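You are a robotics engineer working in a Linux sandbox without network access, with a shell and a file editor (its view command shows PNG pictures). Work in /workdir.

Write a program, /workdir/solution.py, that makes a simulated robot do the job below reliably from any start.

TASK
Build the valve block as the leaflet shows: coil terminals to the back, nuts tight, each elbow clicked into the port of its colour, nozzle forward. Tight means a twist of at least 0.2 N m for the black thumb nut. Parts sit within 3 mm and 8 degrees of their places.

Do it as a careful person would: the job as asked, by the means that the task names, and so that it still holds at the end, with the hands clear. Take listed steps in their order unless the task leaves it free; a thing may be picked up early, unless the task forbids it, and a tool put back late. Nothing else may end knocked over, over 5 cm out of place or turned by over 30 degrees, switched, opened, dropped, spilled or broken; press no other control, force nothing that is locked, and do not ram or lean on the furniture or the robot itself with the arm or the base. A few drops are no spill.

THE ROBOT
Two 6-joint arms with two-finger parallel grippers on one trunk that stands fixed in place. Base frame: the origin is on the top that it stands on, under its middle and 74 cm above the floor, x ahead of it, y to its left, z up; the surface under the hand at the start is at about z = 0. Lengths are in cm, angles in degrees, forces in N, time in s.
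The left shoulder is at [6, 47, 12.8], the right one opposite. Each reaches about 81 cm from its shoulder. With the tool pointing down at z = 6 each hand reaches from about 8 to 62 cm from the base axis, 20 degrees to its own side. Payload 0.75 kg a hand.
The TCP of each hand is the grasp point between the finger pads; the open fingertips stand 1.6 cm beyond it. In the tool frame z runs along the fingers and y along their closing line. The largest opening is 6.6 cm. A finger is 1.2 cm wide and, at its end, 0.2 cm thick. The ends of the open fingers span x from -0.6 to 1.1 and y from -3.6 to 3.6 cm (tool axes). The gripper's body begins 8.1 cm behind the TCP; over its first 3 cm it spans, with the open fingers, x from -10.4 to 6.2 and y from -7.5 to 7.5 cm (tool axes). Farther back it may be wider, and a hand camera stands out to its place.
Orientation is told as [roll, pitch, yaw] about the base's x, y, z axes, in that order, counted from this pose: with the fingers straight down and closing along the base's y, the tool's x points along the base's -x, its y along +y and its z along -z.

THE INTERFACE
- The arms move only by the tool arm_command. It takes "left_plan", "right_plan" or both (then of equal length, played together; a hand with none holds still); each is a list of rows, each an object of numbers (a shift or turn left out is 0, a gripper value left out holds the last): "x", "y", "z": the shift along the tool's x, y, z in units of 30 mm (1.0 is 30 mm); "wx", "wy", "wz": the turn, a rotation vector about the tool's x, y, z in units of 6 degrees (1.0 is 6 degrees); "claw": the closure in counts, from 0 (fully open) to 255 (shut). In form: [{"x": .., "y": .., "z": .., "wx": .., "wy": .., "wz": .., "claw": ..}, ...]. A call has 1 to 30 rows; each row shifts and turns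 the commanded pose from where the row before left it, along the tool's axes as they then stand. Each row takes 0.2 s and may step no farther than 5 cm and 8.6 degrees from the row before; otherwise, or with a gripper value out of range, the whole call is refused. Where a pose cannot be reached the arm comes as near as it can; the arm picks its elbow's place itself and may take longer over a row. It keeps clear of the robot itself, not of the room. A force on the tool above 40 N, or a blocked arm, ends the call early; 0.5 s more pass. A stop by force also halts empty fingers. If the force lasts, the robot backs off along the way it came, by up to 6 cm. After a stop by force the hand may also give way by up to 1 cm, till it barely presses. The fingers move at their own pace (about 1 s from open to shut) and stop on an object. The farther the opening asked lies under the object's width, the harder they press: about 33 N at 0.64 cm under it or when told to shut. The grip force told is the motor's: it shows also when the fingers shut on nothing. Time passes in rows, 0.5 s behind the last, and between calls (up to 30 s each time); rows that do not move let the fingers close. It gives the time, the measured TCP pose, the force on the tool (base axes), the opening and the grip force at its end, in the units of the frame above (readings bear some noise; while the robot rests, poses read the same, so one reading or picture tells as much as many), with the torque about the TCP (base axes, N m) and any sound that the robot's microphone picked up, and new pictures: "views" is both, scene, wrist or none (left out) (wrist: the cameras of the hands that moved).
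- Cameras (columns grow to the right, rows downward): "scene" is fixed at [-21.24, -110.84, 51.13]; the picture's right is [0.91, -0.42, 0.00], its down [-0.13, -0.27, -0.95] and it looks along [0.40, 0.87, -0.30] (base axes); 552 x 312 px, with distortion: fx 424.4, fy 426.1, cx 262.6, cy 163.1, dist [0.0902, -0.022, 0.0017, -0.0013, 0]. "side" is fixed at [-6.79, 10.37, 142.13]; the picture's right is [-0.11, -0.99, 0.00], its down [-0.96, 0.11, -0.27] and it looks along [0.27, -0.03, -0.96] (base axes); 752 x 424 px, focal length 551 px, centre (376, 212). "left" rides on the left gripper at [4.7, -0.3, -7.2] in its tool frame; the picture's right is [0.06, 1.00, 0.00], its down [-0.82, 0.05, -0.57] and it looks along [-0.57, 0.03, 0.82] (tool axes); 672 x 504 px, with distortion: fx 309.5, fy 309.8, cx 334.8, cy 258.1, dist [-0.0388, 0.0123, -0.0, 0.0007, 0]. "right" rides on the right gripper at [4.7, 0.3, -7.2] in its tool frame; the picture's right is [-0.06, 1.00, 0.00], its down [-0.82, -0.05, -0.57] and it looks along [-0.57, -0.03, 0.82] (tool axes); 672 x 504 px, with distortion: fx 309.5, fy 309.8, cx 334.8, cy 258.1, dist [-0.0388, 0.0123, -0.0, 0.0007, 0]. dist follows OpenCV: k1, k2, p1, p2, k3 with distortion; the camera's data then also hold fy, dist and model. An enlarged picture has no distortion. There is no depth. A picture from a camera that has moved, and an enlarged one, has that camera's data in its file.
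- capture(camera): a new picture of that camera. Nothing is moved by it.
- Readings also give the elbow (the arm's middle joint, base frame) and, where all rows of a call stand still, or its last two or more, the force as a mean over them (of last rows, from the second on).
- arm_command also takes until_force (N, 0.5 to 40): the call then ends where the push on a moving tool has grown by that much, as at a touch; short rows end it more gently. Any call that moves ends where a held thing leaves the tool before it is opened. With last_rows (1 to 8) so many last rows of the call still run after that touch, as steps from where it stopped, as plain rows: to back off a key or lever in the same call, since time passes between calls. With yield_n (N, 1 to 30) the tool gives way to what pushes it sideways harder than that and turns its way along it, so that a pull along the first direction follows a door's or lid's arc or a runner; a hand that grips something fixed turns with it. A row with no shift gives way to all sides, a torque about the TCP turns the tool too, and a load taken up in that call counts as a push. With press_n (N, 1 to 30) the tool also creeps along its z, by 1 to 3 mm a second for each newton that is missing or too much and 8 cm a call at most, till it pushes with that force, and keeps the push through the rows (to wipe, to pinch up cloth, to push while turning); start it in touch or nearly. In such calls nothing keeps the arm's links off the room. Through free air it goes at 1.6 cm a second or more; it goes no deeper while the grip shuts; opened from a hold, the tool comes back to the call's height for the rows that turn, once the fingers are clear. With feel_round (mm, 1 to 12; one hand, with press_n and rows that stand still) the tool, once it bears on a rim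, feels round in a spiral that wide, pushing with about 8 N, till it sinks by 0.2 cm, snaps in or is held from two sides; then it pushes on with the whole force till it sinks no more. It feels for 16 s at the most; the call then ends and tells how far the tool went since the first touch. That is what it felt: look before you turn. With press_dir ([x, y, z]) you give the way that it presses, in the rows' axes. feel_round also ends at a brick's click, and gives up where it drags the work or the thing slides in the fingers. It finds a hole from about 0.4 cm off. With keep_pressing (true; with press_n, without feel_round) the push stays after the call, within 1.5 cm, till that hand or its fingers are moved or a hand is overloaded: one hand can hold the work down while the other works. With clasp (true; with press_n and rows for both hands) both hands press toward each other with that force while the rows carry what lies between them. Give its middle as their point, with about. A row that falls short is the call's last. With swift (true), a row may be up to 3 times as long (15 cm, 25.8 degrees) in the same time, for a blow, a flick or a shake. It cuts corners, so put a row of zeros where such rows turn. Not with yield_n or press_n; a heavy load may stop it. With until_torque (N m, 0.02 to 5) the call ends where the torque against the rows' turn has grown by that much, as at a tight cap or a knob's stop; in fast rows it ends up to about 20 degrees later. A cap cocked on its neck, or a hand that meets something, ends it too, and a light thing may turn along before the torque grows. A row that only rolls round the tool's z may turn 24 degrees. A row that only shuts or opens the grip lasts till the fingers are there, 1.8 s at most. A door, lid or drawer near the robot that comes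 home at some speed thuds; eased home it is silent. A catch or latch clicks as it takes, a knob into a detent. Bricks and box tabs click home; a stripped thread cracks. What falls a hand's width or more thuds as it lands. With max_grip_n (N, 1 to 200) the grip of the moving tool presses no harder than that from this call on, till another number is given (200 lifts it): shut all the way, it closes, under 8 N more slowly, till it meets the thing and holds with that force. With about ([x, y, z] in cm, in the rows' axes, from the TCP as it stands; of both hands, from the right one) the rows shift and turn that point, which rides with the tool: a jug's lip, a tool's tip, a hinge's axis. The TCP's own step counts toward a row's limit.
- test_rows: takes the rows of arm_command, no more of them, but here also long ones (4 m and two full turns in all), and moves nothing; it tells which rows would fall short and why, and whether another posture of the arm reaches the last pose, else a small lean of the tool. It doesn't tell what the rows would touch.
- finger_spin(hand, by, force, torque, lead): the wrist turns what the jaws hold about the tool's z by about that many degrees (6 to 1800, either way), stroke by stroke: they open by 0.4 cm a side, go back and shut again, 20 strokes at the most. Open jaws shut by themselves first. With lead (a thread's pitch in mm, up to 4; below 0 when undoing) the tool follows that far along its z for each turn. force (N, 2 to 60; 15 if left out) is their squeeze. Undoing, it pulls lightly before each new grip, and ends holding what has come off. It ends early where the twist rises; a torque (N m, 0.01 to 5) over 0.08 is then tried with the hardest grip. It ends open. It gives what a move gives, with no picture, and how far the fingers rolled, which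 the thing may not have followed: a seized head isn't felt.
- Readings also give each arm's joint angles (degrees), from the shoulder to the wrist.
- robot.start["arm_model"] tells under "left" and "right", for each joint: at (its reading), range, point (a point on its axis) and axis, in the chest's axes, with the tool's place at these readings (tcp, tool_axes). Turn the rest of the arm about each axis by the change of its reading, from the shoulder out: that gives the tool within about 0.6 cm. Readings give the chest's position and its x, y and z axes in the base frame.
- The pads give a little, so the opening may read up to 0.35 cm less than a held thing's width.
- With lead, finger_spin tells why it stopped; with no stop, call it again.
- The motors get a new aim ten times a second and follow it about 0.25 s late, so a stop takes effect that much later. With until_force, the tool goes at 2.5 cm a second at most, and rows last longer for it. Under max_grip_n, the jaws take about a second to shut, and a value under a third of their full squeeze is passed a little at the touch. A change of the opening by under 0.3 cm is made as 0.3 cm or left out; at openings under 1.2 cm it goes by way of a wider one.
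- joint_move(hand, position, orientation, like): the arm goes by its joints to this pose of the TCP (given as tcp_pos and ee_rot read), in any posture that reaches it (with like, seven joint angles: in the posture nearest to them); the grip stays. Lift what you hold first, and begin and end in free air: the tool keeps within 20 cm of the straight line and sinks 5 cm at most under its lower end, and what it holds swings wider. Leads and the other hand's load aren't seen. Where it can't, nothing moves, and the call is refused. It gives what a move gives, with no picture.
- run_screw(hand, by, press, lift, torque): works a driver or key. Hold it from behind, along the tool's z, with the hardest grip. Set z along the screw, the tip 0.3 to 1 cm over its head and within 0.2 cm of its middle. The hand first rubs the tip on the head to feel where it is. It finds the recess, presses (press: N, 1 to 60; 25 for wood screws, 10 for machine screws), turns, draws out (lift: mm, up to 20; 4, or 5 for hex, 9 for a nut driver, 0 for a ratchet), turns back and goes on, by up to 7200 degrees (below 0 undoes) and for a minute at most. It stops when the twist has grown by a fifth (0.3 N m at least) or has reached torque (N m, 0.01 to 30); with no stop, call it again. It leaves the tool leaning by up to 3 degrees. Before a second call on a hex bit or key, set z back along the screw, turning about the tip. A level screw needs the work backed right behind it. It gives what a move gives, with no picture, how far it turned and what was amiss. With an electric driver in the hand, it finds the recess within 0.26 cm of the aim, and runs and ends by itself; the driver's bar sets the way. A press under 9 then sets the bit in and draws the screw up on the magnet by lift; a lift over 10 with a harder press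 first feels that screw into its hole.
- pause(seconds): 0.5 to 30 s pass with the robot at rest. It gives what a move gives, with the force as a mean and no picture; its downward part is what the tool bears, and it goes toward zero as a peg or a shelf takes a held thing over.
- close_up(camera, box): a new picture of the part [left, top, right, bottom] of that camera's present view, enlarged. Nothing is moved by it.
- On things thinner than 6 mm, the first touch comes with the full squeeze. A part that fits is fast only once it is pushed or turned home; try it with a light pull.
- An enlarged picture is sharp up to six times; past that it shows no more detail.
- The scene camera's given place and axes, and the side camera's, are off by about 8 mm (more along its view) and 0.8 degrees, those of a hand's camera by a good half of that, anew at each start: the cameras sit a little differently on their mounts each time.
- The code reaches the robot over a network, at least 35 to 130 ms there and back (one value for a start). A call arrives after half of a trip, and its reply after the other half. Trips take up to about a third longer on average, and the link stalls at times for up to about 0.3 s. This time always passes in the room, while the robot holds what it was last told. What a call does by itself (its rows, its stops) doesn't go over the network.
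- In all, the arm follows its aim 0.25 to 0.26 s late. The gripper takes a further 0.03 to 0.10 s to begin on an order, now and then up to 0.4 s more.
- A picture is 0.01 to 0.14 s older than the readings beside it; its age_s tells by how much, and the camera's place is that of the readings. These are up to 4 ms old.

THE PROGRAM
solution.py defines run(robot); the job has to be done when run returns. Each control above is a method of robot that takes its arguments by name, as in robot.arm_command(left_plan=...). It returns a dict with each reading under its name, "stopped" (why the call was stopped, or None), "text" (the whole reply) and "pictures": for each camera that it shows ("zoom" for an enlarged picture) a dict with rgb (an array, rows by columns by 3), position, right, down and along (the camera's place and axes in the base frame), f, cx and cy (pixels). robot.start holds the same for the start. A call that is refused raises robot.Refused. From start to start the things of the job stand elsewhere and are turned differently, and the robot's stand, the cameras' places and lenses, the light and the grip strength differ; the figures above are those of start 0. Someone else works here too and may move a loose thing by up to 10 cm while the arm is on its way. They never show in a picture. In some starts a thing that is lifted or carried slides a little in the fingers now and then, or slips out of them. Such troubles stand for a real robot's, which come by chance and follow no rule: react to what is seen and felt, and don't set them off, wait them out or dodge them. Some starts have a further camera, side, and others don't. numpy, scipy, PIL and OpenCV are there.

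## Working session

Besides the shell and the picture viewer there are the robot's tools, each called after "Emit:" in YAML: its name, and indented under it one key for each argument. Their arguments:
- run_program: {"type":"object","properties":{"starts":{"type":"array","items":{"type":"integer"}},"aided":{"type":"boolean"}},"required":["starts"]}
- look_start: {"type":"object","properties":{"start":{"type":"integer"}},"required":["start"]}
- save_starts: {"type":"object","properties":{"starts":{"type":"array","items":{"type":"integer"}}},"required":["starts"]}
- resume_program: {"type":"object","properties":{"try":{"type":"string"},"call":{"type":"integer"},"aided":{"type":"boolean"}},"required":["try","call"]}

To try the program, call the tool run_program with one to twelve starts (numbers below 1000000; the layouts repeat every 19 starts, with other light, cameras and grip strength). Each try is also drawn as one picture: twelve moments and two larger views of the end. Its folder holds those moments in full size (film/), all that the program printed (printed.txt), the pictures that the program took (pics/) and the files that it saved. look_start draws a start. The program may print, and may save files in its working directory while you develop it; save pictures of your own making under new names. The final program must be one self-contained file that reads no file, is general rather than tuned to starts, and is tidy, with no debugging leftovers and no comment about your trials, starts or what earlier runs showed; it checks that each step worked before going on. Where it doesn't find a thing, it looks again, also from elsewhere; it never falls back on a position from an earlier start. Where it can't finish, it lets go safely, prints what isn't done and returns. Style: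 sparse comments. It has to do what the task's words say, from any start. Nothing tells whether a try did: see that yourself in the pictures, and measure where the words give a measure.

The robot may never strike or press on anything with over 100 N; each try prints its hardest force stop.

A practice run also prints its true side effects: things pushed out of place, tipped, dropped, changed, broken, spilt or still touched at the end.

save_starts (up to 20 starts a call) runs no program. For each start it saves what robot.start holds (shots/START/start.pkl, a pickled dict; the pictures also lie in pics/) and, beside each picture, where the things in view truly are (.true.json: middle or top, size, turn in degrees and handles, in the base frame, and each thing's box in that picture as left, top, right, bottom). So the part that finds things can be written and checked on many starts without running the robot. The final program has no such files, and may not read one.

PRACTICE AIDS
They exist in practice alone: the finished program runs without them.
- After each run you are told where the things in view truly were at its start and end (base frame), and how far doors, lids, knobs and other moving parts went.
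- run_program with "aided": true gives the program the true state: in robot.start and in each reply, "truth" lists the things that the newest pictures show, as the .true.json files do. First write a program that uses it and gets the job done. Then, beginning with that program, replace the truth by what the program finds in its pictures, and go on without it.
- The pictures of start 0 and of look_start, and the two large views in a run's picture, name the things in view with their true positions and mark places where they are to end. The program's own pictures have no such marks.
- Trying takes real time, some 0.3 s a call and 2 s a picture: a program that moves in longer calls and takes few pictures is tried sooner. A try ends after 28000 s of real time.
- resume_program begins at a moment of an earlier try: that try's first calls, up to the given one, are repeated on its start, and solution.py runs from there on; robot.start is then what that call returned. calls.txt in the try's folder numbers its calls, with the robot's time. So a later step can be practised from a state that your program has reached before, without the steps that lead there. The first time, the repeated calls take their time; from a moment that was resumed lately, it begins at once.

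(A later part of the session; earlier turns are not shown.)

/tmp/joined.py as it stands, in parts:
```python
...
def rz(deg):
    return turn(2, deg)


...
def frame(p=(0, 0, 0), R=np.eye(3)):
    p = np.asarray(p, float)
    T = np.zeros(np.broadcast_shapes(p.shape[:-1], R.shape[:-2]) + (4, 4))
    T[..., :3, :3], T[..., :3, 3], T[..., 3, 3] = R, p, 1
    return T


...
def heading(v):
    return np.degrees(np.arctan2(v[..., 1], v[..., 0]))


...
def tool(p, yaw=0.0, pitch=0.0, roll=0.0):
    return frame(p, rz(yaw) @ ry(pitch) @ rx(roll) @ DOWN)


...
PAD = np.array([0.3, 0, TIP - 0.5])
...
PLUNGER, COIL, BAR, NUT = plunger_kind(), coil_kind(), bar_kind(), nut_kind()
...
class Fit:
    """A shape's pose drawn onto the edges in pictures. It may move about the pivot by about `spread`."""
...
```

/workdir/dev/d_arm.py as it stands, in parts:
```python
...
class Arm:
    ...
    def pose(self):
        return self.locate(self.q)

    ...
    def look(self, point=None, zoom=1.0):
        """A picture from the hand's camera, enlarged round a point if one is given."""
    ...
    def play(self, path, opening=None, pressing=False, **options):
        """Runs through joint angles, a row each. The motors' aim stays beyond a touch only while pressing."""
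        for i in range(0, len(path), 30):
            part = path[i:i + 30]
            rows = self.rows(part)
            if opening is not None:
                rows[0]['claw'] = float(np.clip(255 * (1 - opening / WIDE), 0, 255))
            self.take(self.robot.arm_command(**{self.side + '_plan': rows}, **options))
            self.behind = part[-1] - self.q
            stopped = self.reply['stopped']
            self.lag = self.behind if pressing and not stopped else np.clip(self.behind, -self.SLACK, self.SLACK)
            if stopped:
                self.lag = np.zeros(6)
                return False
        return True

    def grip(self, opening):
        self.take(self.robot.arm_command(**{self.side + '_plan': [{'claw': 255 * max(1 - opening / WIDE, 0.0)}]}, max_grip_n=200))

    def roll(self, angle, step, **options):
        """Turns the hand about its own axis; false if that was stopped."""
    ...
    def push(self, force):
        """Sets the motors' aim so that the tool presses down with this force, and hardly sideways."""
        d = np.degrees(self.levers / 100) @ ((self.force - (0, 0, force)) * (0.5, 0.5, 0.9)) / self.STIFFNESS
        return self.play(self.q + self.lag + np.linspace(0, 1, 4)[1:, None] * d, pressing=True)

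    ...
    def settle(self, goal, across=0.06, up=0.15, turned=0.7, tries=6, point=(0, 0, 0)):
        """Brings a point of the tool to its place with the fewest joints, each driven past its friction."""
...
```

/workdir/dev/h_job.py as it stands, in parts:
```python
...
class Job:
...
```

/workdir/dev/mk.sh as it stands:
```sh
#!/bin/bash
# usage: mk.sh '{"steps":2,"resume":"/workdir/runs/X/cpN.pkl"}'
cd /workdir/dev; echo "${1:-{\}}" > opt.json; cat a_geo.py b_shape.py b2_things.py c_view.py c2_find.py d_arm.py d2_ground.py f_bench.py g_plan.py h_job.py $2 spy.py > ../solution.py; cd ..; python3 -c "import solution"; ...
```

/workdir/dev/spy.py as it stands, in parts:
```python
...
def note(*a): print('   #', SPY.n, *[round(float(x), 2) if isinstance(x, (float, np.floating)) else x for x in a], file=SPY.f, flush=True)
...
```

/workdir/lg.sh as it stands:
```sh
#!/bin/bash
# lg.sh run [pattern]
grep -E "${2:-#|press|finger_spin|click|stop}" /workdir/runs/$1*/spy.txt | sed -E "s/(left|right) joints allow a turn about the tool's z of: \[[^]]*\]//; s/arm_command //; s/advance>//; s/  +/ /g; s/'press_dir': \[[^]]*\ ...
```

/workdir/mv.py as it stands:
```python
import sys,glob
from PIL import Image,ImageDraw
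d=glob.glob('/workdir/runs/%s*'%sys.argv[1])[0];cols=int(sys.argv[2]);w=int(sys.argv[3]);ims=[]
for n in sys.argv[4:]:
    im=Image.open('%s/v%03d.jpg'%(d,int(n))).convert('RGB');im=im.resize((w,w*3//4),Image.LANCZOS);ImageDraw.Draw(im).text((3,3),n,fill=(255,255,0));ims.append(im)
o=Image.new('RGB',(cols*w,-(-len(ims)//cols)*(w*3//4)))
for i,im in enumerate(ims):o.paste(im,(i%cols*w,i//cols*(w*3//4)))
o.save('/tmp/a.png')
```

```bash
cd /workdir; ./lg.sh 031 '# [0-9]+ (=|INS|STU|push|tight|stroke|pick|TROU|left)|heard|stopped' 230
```

```text
 # 302 === checkpoint nut
 # 308 pick right cost 1.22 tilt 0.17
 # 324 INSERTED 0: 0.2 -0.2 -0.05 -1.1 F0; 0: -0.2 -0.3 -0.05 -4.2 F-0; 0: -0.3 0.2 -0.16 -11.2 F3; -0.12
 # 325 stroke 181.12 0.08 2.67 [ 0.06 -0.1 1.45]
 # 331 stroke 337.77 0.11 2.64 [-0. -0.03 0.98]
 # 336 stroke 338.28 0.07 2.64 [ 0.03 -0.01 0.93]
 # 341 stroke 338.41 0.08 2.64 [ 0.01 -0.02 0.87]
 # 349 stroke 338.29 0.1 2.67 [ 0.01 -0.08 1.01]
 # 356 stroke 339.25 0.05 2.64 [0.06 0.04 1.2 ]
 # 361 stroke 339.28 0.07 2.64 [0.04 0.02 1.11]
366 604.1 put>tighten>roll {'right_plan': 29, 'until_torque': 0.1, 'max_grip_n': 10} [31.86, -9.59, 8.84] [0.1, 1.0, 150.8] [0.5, 1.6, 1.4] 2.67 stopped in row 7 (right hand): the torque grew by the amount asked; the commanded pos
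 # 366 stroke 74.76 -0.23 2.67 [-0.09 -0.08 1.12]
372 617.6 put>tighten>roll {'right_plan': 29, 'until_torque': 0.28, 'about': [0.3, 0.0, 1.1]} [32.21, -9.51, 8.88] [0.2, -0.9, 25.9] [0.9, 2.1, 1.5] 2.6 stopped in row 19 (right hand): the torque grew by the amount asked; the comm
 # 372 tight 30.7 -0.32 2.6 stopped in row 19 (right hand): the torque grew by the amount asked; the commanded pose is now the measured one
 # 376 left 0.34 [-0.02 -0. -0.8 -0.66 0.14 20.86]
 # 376 === checkpoint nut
 # 382 pick right cost 4.98 tilt 0.26
 # 395 left 0.71 [ 0.09 -0.04 -0.01 -0.53 0.54 -0.37]
 # 395 === checkpoint nut
 # 403 pick left cost 0.74 tilt 0.25
 # 423 INSERTED 0: 0.9 -0.5 0.22 -0.1 F0; 0: 0.4 -0.1 0.22 -4.2 F-0; 0: -0.7 -0.4 0.12 -11.6 F5; -0.16
 # 424 stroke 202.12 0.11 2.67 [-0.12 0.27 1.43]
 # 430 stroke 339.09 0.08 2.64 [ 0.16 -0. 1.16]
 # 435 stroke 338.46 0.06 2.64 [0.15 0.08 1.08]
 # 440 stroke 339.02 0.08 2.64 [0.04 0.13 1. ]
 # 445 stroke 338.99 0.08 2.64 [0.04 0.14 0.99]
 # 450 stroke 338.79 0.17 2.64 [0.01 0.17 0.93]
455 778.2 put>tighten>roll {'left_plan': 29, 'until_torque': 0.1, 'max_grip_n': 10} [32.12, 10.08, 8.98] [1.0, 2.9, -20.2] [1.5, -1.9, 1.8] 2.64 stopped in row 13 (left hand): the torque grew by the amount asked; the commanded pos
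 # 455 stroke 134.97 -0.19 2.64 [-0.15 -0.05 0.92]
 # 461 tight 54.07 0.29 2.64 None
466 797.0 put>tighten>roll {'left_plan': 29, 'until_torque': 0.1, 'max_grip_n': 10} [32.34, 9.46, 9.04] [0.7, -1.0, 105.6] [2.1, -3.6, -0.1] 2.51 stopped in row 3 (left hand): the torque grew by the amount asked; the commanded pos
 # 466 stroke 8.97 -0.18 2.51 [ 0.17 -0.48 1. ]
 # 474 tight 53.84 0.33 2.6 None
 # 478 left 0.36 [ 0.06 0.01 -0.66 -0.85 0.14 -18.55]
 # 478 === checkpoint red elbow
 # 486 pick right cost 18.51 tilt 0.17
 # 503 left 0.96 [ 0.2 -0. 0.11 -0.44 0.71 -0.23]
 # 503 === checkpoint red elbow
 # 509 pick right cost 12.64 tilt 40.02
 # 527 INSERTED 0: -0.5 -1.3 0.18 1.0 F0; 0: -0.7 -0.6 0.18 -0.8 F2; 0: 0.1 -1.1 0.07 -4.1 F0; 0: 0.3 0.1 0.09 -9.3 F1; 0: 0.3 0.2 -0.28 -12.9 F4; 0.01
 # 531 left 0.67 [ 0.06 0.01 -0. 0.37 0.68 -1.1 ]
 # 531 === checkpoint red elbow
 # 537 pick right cost 3.46 tilt 10.17
 # 555 INSERTED 0: 0.2 1.0 0.30 -2.1 F2; 0: 0.3 0.9 0.25 -2.3 F3; 0: 0.0 0.3 0.26 -4.8 F-2; 0: 0.0 0.0 -0.21 -12.5 F-1; 0.15
 # 556 push 14 [-1.4 -3.7 13.4] [28.81 5.97 5.17]
 # 557 push 20 [ 0.9 -0.6 17.3] [28.82 5.94 5.17]
558 926.2 put>click>push>play>play {'right_plan': 3} [28.71, 6.01, 4.97] [0.3, -11.8, -0.7] [0.8, -1.0, 23.0] 1.49 heard: snap
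 # 558 push 25 [ 0.8 -1. 23. ] [28.83 5.92 5.08]
 # 562 left 0.56 [ 0.01 -0.04 -0.08 -0.29 0.63 -0.3 ]
 # 562 === checkpoint yellow elbow
 # 568 pick right cost 12.3 tilt 40.0
 # 577 TROUBLE the fingers did not get the yellow elbow
 # 577 === checkpoint yellow elbow
 # 583 pick right cost 17.04 tilt 39.93
 # 602 INSERTED 0: -0.2 -0.5 0.30 0.0 F0; 0: 0.4 0.1 0.09 -0.3 F2; 0: 0.4 -0.2 0.04 -3.2 F2; 0: 0.4 0.2 -0.11 -5.1 F1; 0: 0.3 -0.2 -0.31 -11.1 F-0; 0.19
 # 606 left 0.89 [-0.01 0.01 0.06 -0.16 0.1 -0.04]
 # 606 === checkpoint yellow elbow
 # 612 pick right cost 1.23 tilt 0.1
 # 631 INSERTED 0: 0.1 1.9 -0.23 -1.4 F2; 0: 0.1 1.9 -0.13 -1.4 F3; 0: -0.2 0.4 0.06 -2.5 F1; 0: -0.4 0.4 0.06 -2.9 F3; 0: -0.7 0.5 0.16 -5.4 F2; 0: 0.0 -0.0 0.26 -9.9 F2; 0: -0.0 -0.3 0.26 -11.6 F10; 0.24
 # 632 push 14 [-2.4 -3.7 9.3] [28.88 1.95 5.26]
 # 633 push 20 [ 3. 7.5 21. ] [28.9 1.93 5.2 ]
 # 634 push 25 [-1.1 -2.9 21.7] [28.9 1.92 5.18]
 # 635 push 29 [ 1.4 3.5 28.9] [28.9 1.93 5.14]
636 1038.3 put>click>push>play>play {'right_plan': 3} [28.82, 1.99, 4.9] [0.3, -3.4, -0.2] [0.4, 1.6, 31.6] 1.49 heard: snap
 # 636 push 32 [ 0.4 1.6 31.6] [28.93 1.93 5.03]
 # 640 left 0.58 [ 0.01 0.02 0. -0.18 0.31 0.17]
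 # 640 === checkpoint green elbow
 # 647 pick right cost 15.74 tilt 40.01
 # 656 TROUBLE the fingers did not get the green elbow
 # 656 === checkpoint green elbow
 # 662 pick right cost 16.91 tilt 39.96
 # 684 INSERTED 0: 0.4 0.1 -0.03 -0.1 F1; 0: 0.4 -0.2 -0.03 -0.5 F3; 0: 0.3 -0.3 0.04 -0.8 F5; 1: -0.3 -0.9 0.02 -6.0 F2; 1: 0.2 -0.2 0.09 -11.1 F1; 0.19
 # 688 left 0.55 [ 0.01 -0.02 -0. 0.16 0.08 -1.41]
 # 688 === checkpoint green elbow
 # 694 pick right cost 1.65 tilt 10.09
 # 711 INSERTED 0: -0.4 1.3 -0.05 3.7 F1; 0: -0.9 0.7 0.04 0.8 F-0; 0: 0.1 -0.0 0.22 -2.6 F2; 0: 0.2 0.2 0.31 -5.2 F2; 0: -0.2 -0.1 0.01 -12.8 F3; 0.12
 # 712 push 14 [ 1.4 2.4 14.3] [28.72 -2.08 5.18]
 # 713 push 20 [ 0.7 2.5 18.2] [28.72 -2.09 5.17]
714 1149.1 put>click>push>play>play {'right_plan': 3} [28.64, -2.01, 5.0] [0.5, -11.3, -1.0] [1.1, 3.1, 23.5] 1.49 heard: snap
 # 714 push 25 [ 1.1 3.1 23.5] [28.75 -2.07 5.1 ]
 # 718 left 0.51 [-0.02 -0.02 -0.08 1.28 0.62 -0.07]
 # 718 === checkpoint blue elbow
 # 726 pick right cost 17.48 tilt 40.01
 # 747 INSERTED 0: 1.6 -1.0 -0.20 4.2 F1; 0: 1.6 0.8 0.06 3.4 F-1; 0: 0.9 0.2 -0.08 -0.8 F0; 0: 1.0 -0.1 -0.05 -1.3 F2; 0: 0.4 -0.4 -0.15 -3.3 F1; 0: 0.4 -0.6 -0.07 -5.6 F0; 0: 0.1 -0.0 -0.04 -12.2 F0; 0.08
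 # 751 left 0.86 [-0. -0.06 0.01 -0.03 0.09 -0.2 ]
 # 751 === checkpoint blue elbow
 # 757 pick right cost 2.83 tilt 10.01
 # 773 INSERTED 0: -0.4 0.3 0.02 0.6 F1; 0: -0.4 0.2 0.03 -2.3 F1; 0: -0.5 0.3 0.11 -5.9 F1; 0: 0.0 -0.3 0.20 -12.1 F3; 0.19
 # 774 push 14 [ 1.4 1.6 12.4] [28.78 -6.09 5.23]
 # 775 push 20 [ 0.8 -0.5 17.8] [28.77 -6.1 5.21]
776 1238.8 put>click>push>play>play {'right_plan': 3} [28.69, -6.03, 5.02] [-0.2, -11.4, -0.2] [1.6, 4.3, 25.5] 1.49 heard: snap
 # 776 push 25 [ 1.6 4.3 25.5] [28.8 -6.08 5.11]
 # 780 left 0.62 [ 0.01 -0. 0.04 0.03 -0.58 0.09]
```

```bash
cd /workdir; grep -E "^( +# )?(45[5-9]|46[0-9]|47[0-5]|56[89]|57[0-7]|58[0-9]|64[7-9]|65[0-6]|66[2-9]) " runs/031*/spy.txt | sed -E "s/arm_command //; s/advance>//; s/>play>play//; s/follow>follow//" | grep -v -E "close_up|capture|test_rows" | cut -c1-200; python3 mv.py 031 3 480 569 584 478 648 663 376
```

```text
455 778.2 put>tighten>roll {'left_plan': 29, 'until_torque': 0.1, 'max_grip_n': 10} [32.12, 10.08, 8.98] [1.0, 2.9, -20.2] [1.5, -1.9, 1.8] 2.64 stopped in row 13 (left hand): the torque grew by the a
   # 455 stroke 134.97 -0.19 2.64 [-0.15 -0.05  0.92]
456 779.4 put>tighten>regrip>push {'left_plan': 3} [32.12, 10.08, 8.98] [1.0, 2.8, -19.6] [0.1, 1.4, -0.9] 2.64 
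457 780.3 put>tighten>regrip>grip {'left_plan': 1, 'max_grip_n': 200} [32.19, 10.08, 8.98] [1.1, 2.6, -19.6] [0.5, 1.4, -0.9] 3.94 
458 781.3 put>tighten>regrip>roll {'left_plan': 2} [32.19, 10.04, 9.01] [-0.7, 2.7, -53.7] [-0.8, 0.8, -1.2] 3.94 
459 782.2 put>tighten>regrip>centre>settle {'left_plan': 2} [32.49, 9.89, 9.02] [-0.3, 1.9, -53.9] [-1.6, 1.4, -0.7] 3.94 
460 783.2 put>tighten>regrip>grip {'left_plan': 1, 'max_grip_n': 200} [32.42, 9.8, 9.02] [-0.3, 1.8, -53.8] [-1.2, 2.8, 0.3] 2.64 
461 790.3 put>tighten>roll {'left_plan': 29, 'until_torque': 0.28, 'about': [0.3, 0.0, 1.1]} [32.13, 9.76, 9.04] [-2.0, 0.9, -108.1] [-2.5, 0.8, 0.3] 2.64 
   # 461 tight 54.07 0.29 2.64 None
462 791.5 put>tighten>regrip>push {'left_plan': 3} [32.13, 9.77, 9.04] [-2.0, 0.9, -108.2] [-0.5, -0.1, 0.5] 2.64 
463 792.4 put>tighten>regrip>grip {'left_plan': 1, 'max_grip_n': 200} [32.19, 9.75, 9.03] [-1.9, 1.0, -108.4] [0.0, -0.6, 0.2] 4.03 
464 795.0 put>tighten>regrip>roll {'left_plan': 10} [32.25, 9.75, 9.06] [0.6, -1.9, 114.0] [0.9, -1.9, 0.3] 4.03 
465 796.0 put>tighten>regrip>grip {'left_plan': 1, 'max_grip_n': 200} [32.29, 9.77, 9.07] [0.5, -1.9, 114.6] [0.5, -0.6, -0.1] 2.6 
466 797.0 put>tighten>roll {'left_plan': 29, 'until_torque': 0.1, 'max_grip_n': 10} [32.34, 9.46, 9.04] [0.7, -1.0, 105.6] [2.1, -3.6, -0.1] 2.51 stopped in row 3 (left hand): the torque grew by the a
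   # 466 stroke 8.97 -0.18 2.51 [ 0.17 -0.48  1.  ]
467 798.2 put>tighten>regrip>push {'left_plan': 3} [32.34, 9.46, 9.05] [0.6, -1.0, 105.9] [-0.5, 0.9, -0.4] 2.51 
468 799.1 put>tighten>regrip>grip {'left_plan': 1, 'max_grip_n': 200} [32.37, 9.42, 9.04] [0.6, -0.9, 106.1] [0.7, -1.6, 0.8] 4.0 
469 800.1 put>tighten>regrip>centre>settle {'left_plan': 2} [31.98, 10.3, 8.94] [0.6, -2.7, 106.4] [3.5, -4.1, -0.8] 4.0 
470 801.2 put>tighten>regrip>centre>settle {'left_plan': 2} [32.09, 10.06, 9.22] [0.6, -2.2, 106.4] [-0.3, 1.1, -1.4] 4.0 
471 803.4 put>tighten>regrip>roll {'left_plan': 8} [32.16, 9.9, 9.25] [0.0, 1.7, -54.3] [2.9, -3.1, -0.7] 4.0 
472 804.4 put>tighten>regrip>centre>settle {'left_plan': 2} [32.56, 9.96, 9.26] [-0.1, 1.2, -54.6] [-0.2, 0.5, 1.1] 4.0 
473 805.5 put>tighten>regrip>grip {'left_plan': 1, 'max_grip_n': 200} [32.37, 9.79, 9.24] [-0.1, 1.1, -55.0] [-0.6, -0.4, 2.7] 2.64 
474 813.1 put>tighten>roll {'left_plan': 29, 'until_torque': 0.28, 'about': [0.3, 0.0, 1.1]} [32.07, 9.7, 9.22] [-1.6, 0.5, -108.9] [-3.4, -1.0, 5.6] 2.6 
   # 474 tight 53.84 0.33 2.6 None
475 814.2 put>push {'left_plan': 3} [32.07, 9.7, 9.22] [-1.6, 0.5, -109.4] [-3.2, 1.3, -1.2] 2.6 
568 945.2 pick>travel> {'right_plan': 26} [28.9, -21.44, 4.06] [0.6, -40.2, 116.8] [0.2, 0.6, 1.0] 2.6 
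   # 568 pick right cost 12.3 tilt 40.0
   # 569 hover 0.57 [ 0.04 -0.1  -0.04 -0.03 -0.08 -0.12]
570 946.5 pick>move> {'right_plan': 3} [28.43, -21.01, 3.04] [1.2, -39.8, 115.8] [1.2, 0.0, 2.2] 2.6 
   # 570 near part [-0.04  0.04  0.24 -0.05 -0.41  0.33]
571 947.5 pick>settle {'right_plan': 2} [28.4, -21.15, 3.03] [0.8, -39.3, 116.5] [2.2, 1.2, -2.6] 2.6 
572 949.1 pick>move> {'right_plan': 5} [28.39, -20.4, 2.2] [0.2, -39.6, 115.9] [-0.2, -7.7, 13.8] 2.51 
   # 572 at part [ 0.07 -0.21 -0.65  0.89 -0.19  0.27]
573 950.0 pick>settle {'right_plan': 2} [28.42, -20.28, 2.16] [0.1, -39.9, 115.9] [-2.5, -13.2, 22.4] 2.51 
574 951.0 pick>settle {'right_plan': 2} [28.42, -20.15, 2.15] [-0.2, -39.7, 116.4] [-1.4, -15.0, 25.1] 2.51 
575 956.5 pick>grip {'right_plan': 1, 'max_grip_n': 200} [28.45, -19.65, 2.15] [-0.5, -39.5, 116.8] [0.5, -8.8, 21.6] 2.01 
   # 575 gripped [-0.06 -0.35 -0.48  0.97 -0.29 -0.12] 2.01 1.6
576 957.8 pick>grip {'right_plan': 1, 'max_grip_n': 200} [28.32, -19.66, 2.09] [-0.3, -39.4, 117.0] [0.1, -8.7, 21.3] 2.6 
577 959.1 pick>move> {'right_plan': 4} [28.15, -21.02, 3.4] [1.3, -38.8, 117.7] [-0.1, 0.5, -3.3] 2.64 
   # 577 TROUBLE the fingers did not get the yellow elbow
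   # 577 === checkpoint yellow elbow
   # 581 inspect yellow elbow [ 28.04 -17.94   0.8 ] 0.86 [0.98 0.36 0.98 0.29 0.84] [0 0 0 0 0] [ 0.01  0.12  0.11 -0.07 -0.03  2.97]
583 971.5 pick>travel> {'right_plan': 19} [29.44, -20.54, 3.89] [1.4, -39.4, 121.6] [-0.4, -0.5, 1.9] 4.19 
   # 583 pick right cost 17.04 tilt 39.93
   # 584 hover 0.95 [ 0.05 -0.04 -0.03  0.06 -0.03 -0.09]
585 972.8 pick>move> {'right_plan': 3} [28.97, -19.94, 2.94] [1.5, -39.3, 121.6] [1.0, -0.5, 2.2] 4.19 
   # 585 near part [ 0.09  0.28  0.16 -0.44  0.12  0.35]
586 973.8 pick>settle {'right_plan': 2} [29.11, -19.85, 2.95] [1.0, -39.3, 121.9] [-2.6, -1.3, 1.3] 4.19 
587 975.4 pick>move> {'right_plan': 5} [28.66, -18.94, 1.71] [0.5, -39.3, 122.2] [1.9, -3.0, 4.4] 4.19 
   # 587 at part [ 0.11 -0.01 -0.02  0.18  0.14 -0.1 ]
588 976.5 pick>grip {'right_plan': 1, 'max_grip_n': 200} [28.69, -18.91, 1.71] [0.5, -39.4, 122.2] [0.0, -1.5, 4.1] 3.1 
   # 588 gripped [ 0.11 -0.01 -0.02  0.18  0.14 -0.1 ] 3.1 3.2
589 977.9 pick>move> {'right_plan': 4} [28.56, -18.91, 4.59] [0.8, -39.5, 122.5] [0.4, -0.1, -3.0] 3.1 
647 1057.9 pick>travel> {'right_plan': 10} [33.07, -39.35, 3.53] [-1.2, 39.6, 12.2] [0.3, 1.1, 1.8] 2.6 
   # 647 pick right cost 15.74 tilt 40.01
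   # 648 hover 0.75 [ 0.01 -0.01 -0.    0.08 -0.15  0.09]
649 1059.3 pick>move> {'right_plan': 3} [32.29, -39.49, 2.62] [-1.2, 39.7, 12.5] [5.1, 2.0, -1.9] 2.6 
   # 649 near part [-0.19  0.04  0.18 -0.07  0.   -0.04]
650 1060.2 pick>settle {'right_plan': 2} [32.22, -39.56, 2.8] [-1.3, 39.8, 12.5] [1.3, 0.2, -2.1] 2.6 
651 1061.8 pick>move> {'right_plan': 5} [31.41, -39.51, 1.71] [-1.1, 39.1, 12.5] [8.5, 2.2, 11.6] 2.6 
   # 651 at part [-0.11  0.23 -0.47 -0.15 -0.6  -0.01]
652 1062.7 pick>settle {'right_plan': 2} [31.36, -39.57, 1.72] [-0.9, 38.7, 12.7] [9.4, 4.1, 14.5] 2.64 
653 1063.7 pick>settle {'right_plan': 2} [31.28, -39.63, 1.71] [-1.1, 39.0, 12.5] [8.7, 4.9, 17.0] 2.64 
654 1067.8 pick>grip {'right_plan': 1, 'max_grip_n': 200} [31.09, -39.68, 1.7] [-1.5, 39.7, 12.3] [6.4, 3.8, 14.9] 1.95 
   # 654 gripped [ 0.01  0.14 -0.37 -0.15 -0.7  -0.01] 1.95 1.6
655 1069.7 pick>grip {'right_plan': 1, 'max_grip_n': 200} [31.1, -39.71, 1.78] [-1.6, 39.9, 12.3] [-0.8, -1.0, 1.3] 2.64 
656 1071.0 pick>move> {'right_plan': 4} [32.53, -39.74, 3.29] [-2.1, 40.6, 11.8] [-4.9, -0.7, 1.2] 2.64 
   # 656 TROUBLE the fingers did not get the green elbow
   # 656 === checkpoint green elbow
662 1080.0 pick>travel> {'right_plan': 7} [32.14, -38.41, 3.72] [-1.3, 39.7, 26.2] [0.2, 0.6, 1.5] 4.19 
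   # 662 pick right cost 16.91 tilt 39.96
   # 663 hover 0.78 [-0.03 -0.02 -0.03  0.16 -0.02 -0.07]
664 1081.4 pick>move> {'right_plan': 3} [31.43, -38.77, 2.76] [-1.1, 39.7, 26.2] [3.2, 1.6, -0.7] 4.19 
   # 664 near part [-0.09 -0.08 -0.07 -0.13 -0.07  0.21]
665 1083.0 pick>move> {'right_plan': 5} [30.34, -39.52, 1.4] [-1.3, 39.6, 26.3] [1.1, 0.5, 2.6] 4.19 
   # 665 at part [ 0.04 -0.24  0.06  0.14 -0.17  0.16]
666 1083.9 pick>settle {'right_plan': 2} [30.33, -39.51, 1.39] [-1.3, 39.6, 26.2] [5.1, 1.3, 5.6] 4.19 
667 1084.9 pick>settle {'right_plan': 2} [30.28, -39.44, 1.41] [-1.3, 39.6, 26.3] [-0.7, -1.3, 1.2] 4.19 
668 1086.3 pick>grip {'right_plan': 1, 'max_grip_n': 200} [30.18, -39.11, 1.39] [-1.1, 39.6, 26.8] [2.9, 0.2, 2.9] 3.1 
   # 668 gripped [ 0.06 -0.15  0.06  0.14 -0.17  0.16] 3.1 3.2
669 1087.7 pick>move> {'right_plan': 4} [30.02, -39.15, 4.36] [-0.8, 39.8, 27.1] [0.2, -0.8, -2.7] 3.1 
```

View /tmp/a.png

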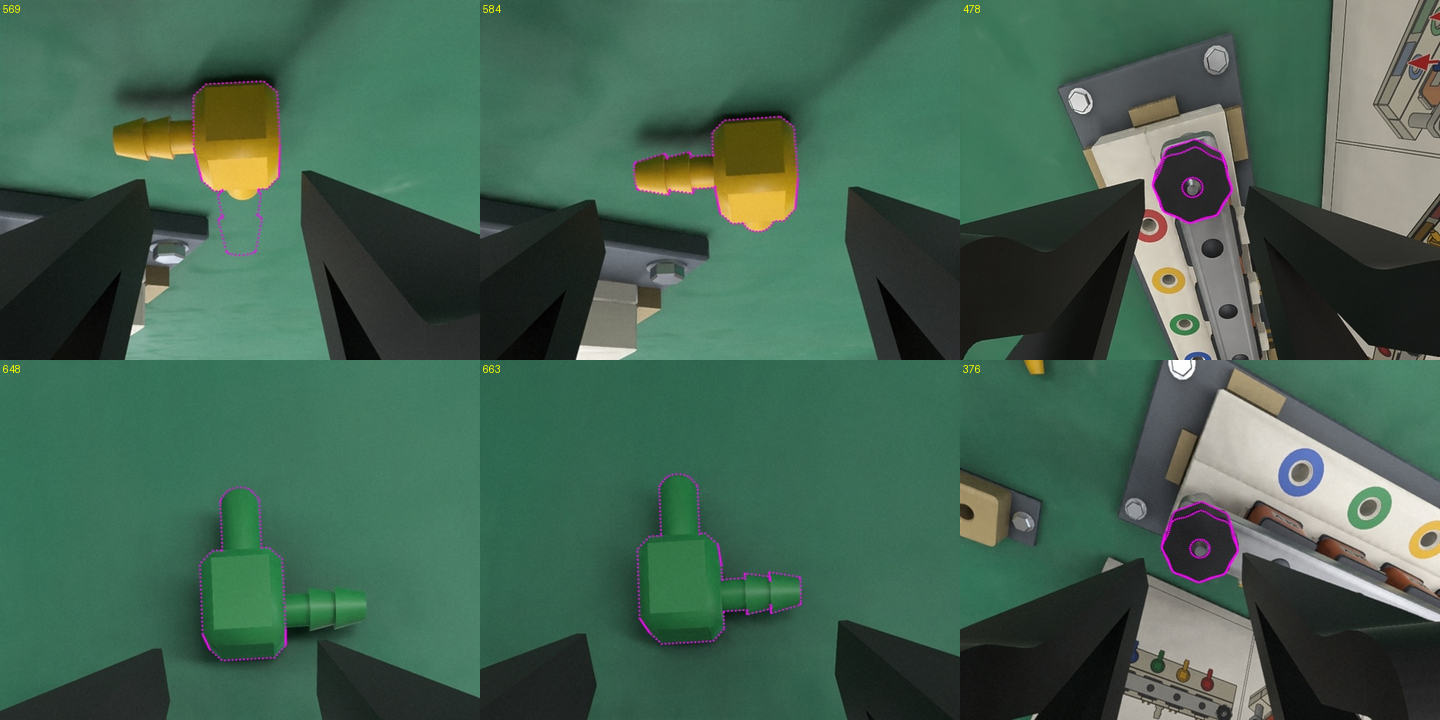

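```bash
cd /workdir/dev; cat > x3.py <<'E'


def tighten(self, arm, stud):
    def centre(pad, across):
        goal = tool((*stud, 7.85), heading(-arm.pose[:, 0])) @ frame((-pad, 0, -PAD[2]))
        arm.settle(goal, across, across, 2, 4, PAD)

    def regrip(angle, pad):
        arm.push(0)
        arm.grip(4)
        centre(0, 0.4)
        arm.roll(angle - arm.q[5], 23)
        centre(pad, 0.2)
        arm.grip(0)

    idle, (first, last) = [], arm.limits[5]
    for stroke in range(16):
        start = arm.q[5]
        free = arm.roll(last - arm.q[5], 12, until_torque=0.1, max_grip_n=10)
        note('stroke', arm.q[5] - start, arm.torque, arm.opening, arm.pose[:3, 3] - (*stud, 7.85))
        if not free:
            break
        regrip(first, 0)
    for j in range(2):
        regrip(-60, PAD[0])
        for k in range(8):
            view = arm.look(np.r_[stud, 7.9], 3)
            fits = [Fit([view], NUT.shape, frame((*stud, 6.75), rz(a)), [0.2, 0.2, 0.2, 0.5, 0.5, 10], 0.3) for a in (0, 15, 30)]
            fit = max(fits, key=lambda f: f.score)
            note('tight', heading(arm.pose[:, 0]) % 45, heading(fit.pose[:, 0]) % 45, fit.score, fit.pose[2, 3], arm.torque, arm.opening, arm.reply[arm.side + '_grip_force'])
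            if arm.torque > 0.5:
                raise SystemError
            arm.roll(15, 1.9, about=PAD.tolist())
    raise SystemError


Job.tighten = tighten
E
./mk.sh '{"steps":1,"resume":"/workdir/runs/031_start1/cp395.pkl"}' x3.py
```

```text
(no output)
```

Emit:
resume_program:
  try: "031_start1"
  call: 395

```text
start 1: the program ran to its end; ended at 837 s after 112 calls; force stops 0; side effects: vb nut1 is still touched; picture: runs/032_start1/film.png
truly, at the start (base frame, cm): valve plunger middle [26.5, 33.8, 1.4], turned -108.0 degrees; valve coil middle [25.3, 18.4, 1.4], turned -55.0 degrees; valve plunger middle [30.5, 39.3, 1.4], turned 126.0 degrees; valve coil middle [31.3, 15.9, 1.4], turned -78.0 degrees; valve plunger middle [15.7, 8.2, 1.4], turned 39.0 degrees; valve coil middle [23.6, 27.7, 1.4], turned 110.0 degrees; valve plunger middle [21.3, 22.9, 1.4], turned 137.0 degrees; valve coil middle [12.1, 33.2, 1.4], turned 133.0 degrees; clamp bar middle [21.4, -1.9, 0.5], turned -97.0 degrees; red hose elbow middle [50.0, -24.5, 0.8], turned -163.0 degrees; yellow hose elbow middle [28.2, -18.5, 0.8], turned 64.0 degrees; green hose elbow middle [29.3, -39.4, 0.8], turned 141.0 degrees; blue hose elbow middle [46.0, -31.2, 0.8], turned 111.0 degrees; black thumb nut middle [31.2, -26.2, 0.8], turned -132.0 degrees; black thumb nut middle [23.0, -22.1, 0.8], turned -179.0 degrees; air manifold middle [31.4, 0.0, 4.6], turned -90.0 degrees
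truly, at the end (base frame, cm): valve coil middle [32.1, -6.0, 4.4], turned -93.0 degrees; valve coil middle [32.1, 2.0, 4.4], turned -92.0 degrees; valve coil middle [32.2, -2.0, 4.4], turned -90.0 degrees; valve coil middle [32.1, 6.0, 4.4], turned -91.0 degrees; clamp bar middle [32.0, 0.0, 6.2], turned -90.0 degrees; red hose elbow middle [50.0, -24.5, 0.8], turned -163.0 degrees; yellow hose elbow middle [28.2, -18.5, 0.8], turned 64.0 degrees; green hose elbow middle [29.3, -39.4, 0.8], turned 141.0 degrees; blue hose elbow middle [46.0, -31.2, 0.8], turned 111.0 degrees; black thumb nut middle [31.9, -9.6, 7.4], turned 109.0 degrees; black thumb nut middle [31.9, 9.6, 7.5], turned -141.0 degrees; air manifold middle [31.4, 0.0, 4.6], turned -90.0 degrees; leaflet middle [48.7, 6.9, 13.3], turned -94.0 degrees; hex bolt middle [51.5, -51.7, 0.9], turned -89.0 degrees; hex bolt middle [56.0, -51.6, 0.9], turned -89.0 degrees; parts bin middle [55.0, -55.0, 4.3], turned -88.0 degrees
```

```bash
cd /workdir; ./lg.sh 032 '# [0-9]+ (=|INS|STU|push|tight|stroke|pick|TROU|left)|heard' 200
```

```text
 # 395 === checkpoint nut
 # 403 pick left cost 0.74 tilt 0.28
 # 424 INSERTED 0: 0.4 0.3 0.16 -0.1 F1; 0: 0.4 -0.1 0.26 -2.3 F2; 0: -0.1 0.1 0.16 -6.0 F1; 0: -0.2 -0.2 0.16 -11.1 F6; -0.11
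 # 425 stroke 201.38 0.11 2.67 [-0.15 0.3 1.41]
 # 432 stroke 338.41 0.09 2.64 [0.02 0.13 1.02]
 # 437 stroke 338.82 0.07 2.64 [0.01 0.14 0.95]
 # 442 stroke 338.47 0.1 2.64 [0.02 0.18 0.92]
 # 447 stroke 338.33 0.11 2.64 [0.05 0.11 0.88]
 # 454 stroke 339.28 0.15 2.64 [0.06 0.07 1.16]
 # 462 stroke 143.51 -0.08 0.0 [-0.3 -0.32 1.65]
 # 471 tight 5.87 21.21 0.52 6.7 0.07 2.6 27.6
 # 473 tight 36.62 6.74 0.51 6.67 0.19 2.6 28.4
 # 475 tight 21.55 36.82 0.52 6.7 0.17 2.6 28.0
 # 477 tight 6.77 22.17 0.49 6.63 0.21 2.6 28.1
 # 479 tight 36.9 8.41 0.46 6.69 0.23 2.6 27.6
 # 481 tight 21.71 38.15 0.51 6.72 0.22 2.6 27.6
 # 483 tight 6.72 23.65 0.46 6.74 0.26 2.6 27.7
 # 485 tight 36.71 8.6 0.45 6.71 0.26 2.6 28.2
 # 492 tight 5.26 37.59 0.52 6.67 0.01 2.64 28.3
 # 494 tight 35.87 23.21 0.5 6.64 0.25 2.64 28.0
 # 496 tight 20.86 9.46 0.52 6.67 0.24 2.64 28.0
 # 498 tight 6.05 43.85 0.54 6.71 0.32 2.64 28.5
 # 500 tight 36.32 30.15 0.52 6.7 0.32 2.6 28.0
 # 502 tight 21.24 16.6 0.54 6.69 0.35 2.6 28.1
 # 504 tight 6.14 3.26 0.51 6.65 0.42 2.6 27.8
 # 506 tight 35.56 0.25 0.45 6.66 0.32 2.64 28.1
```

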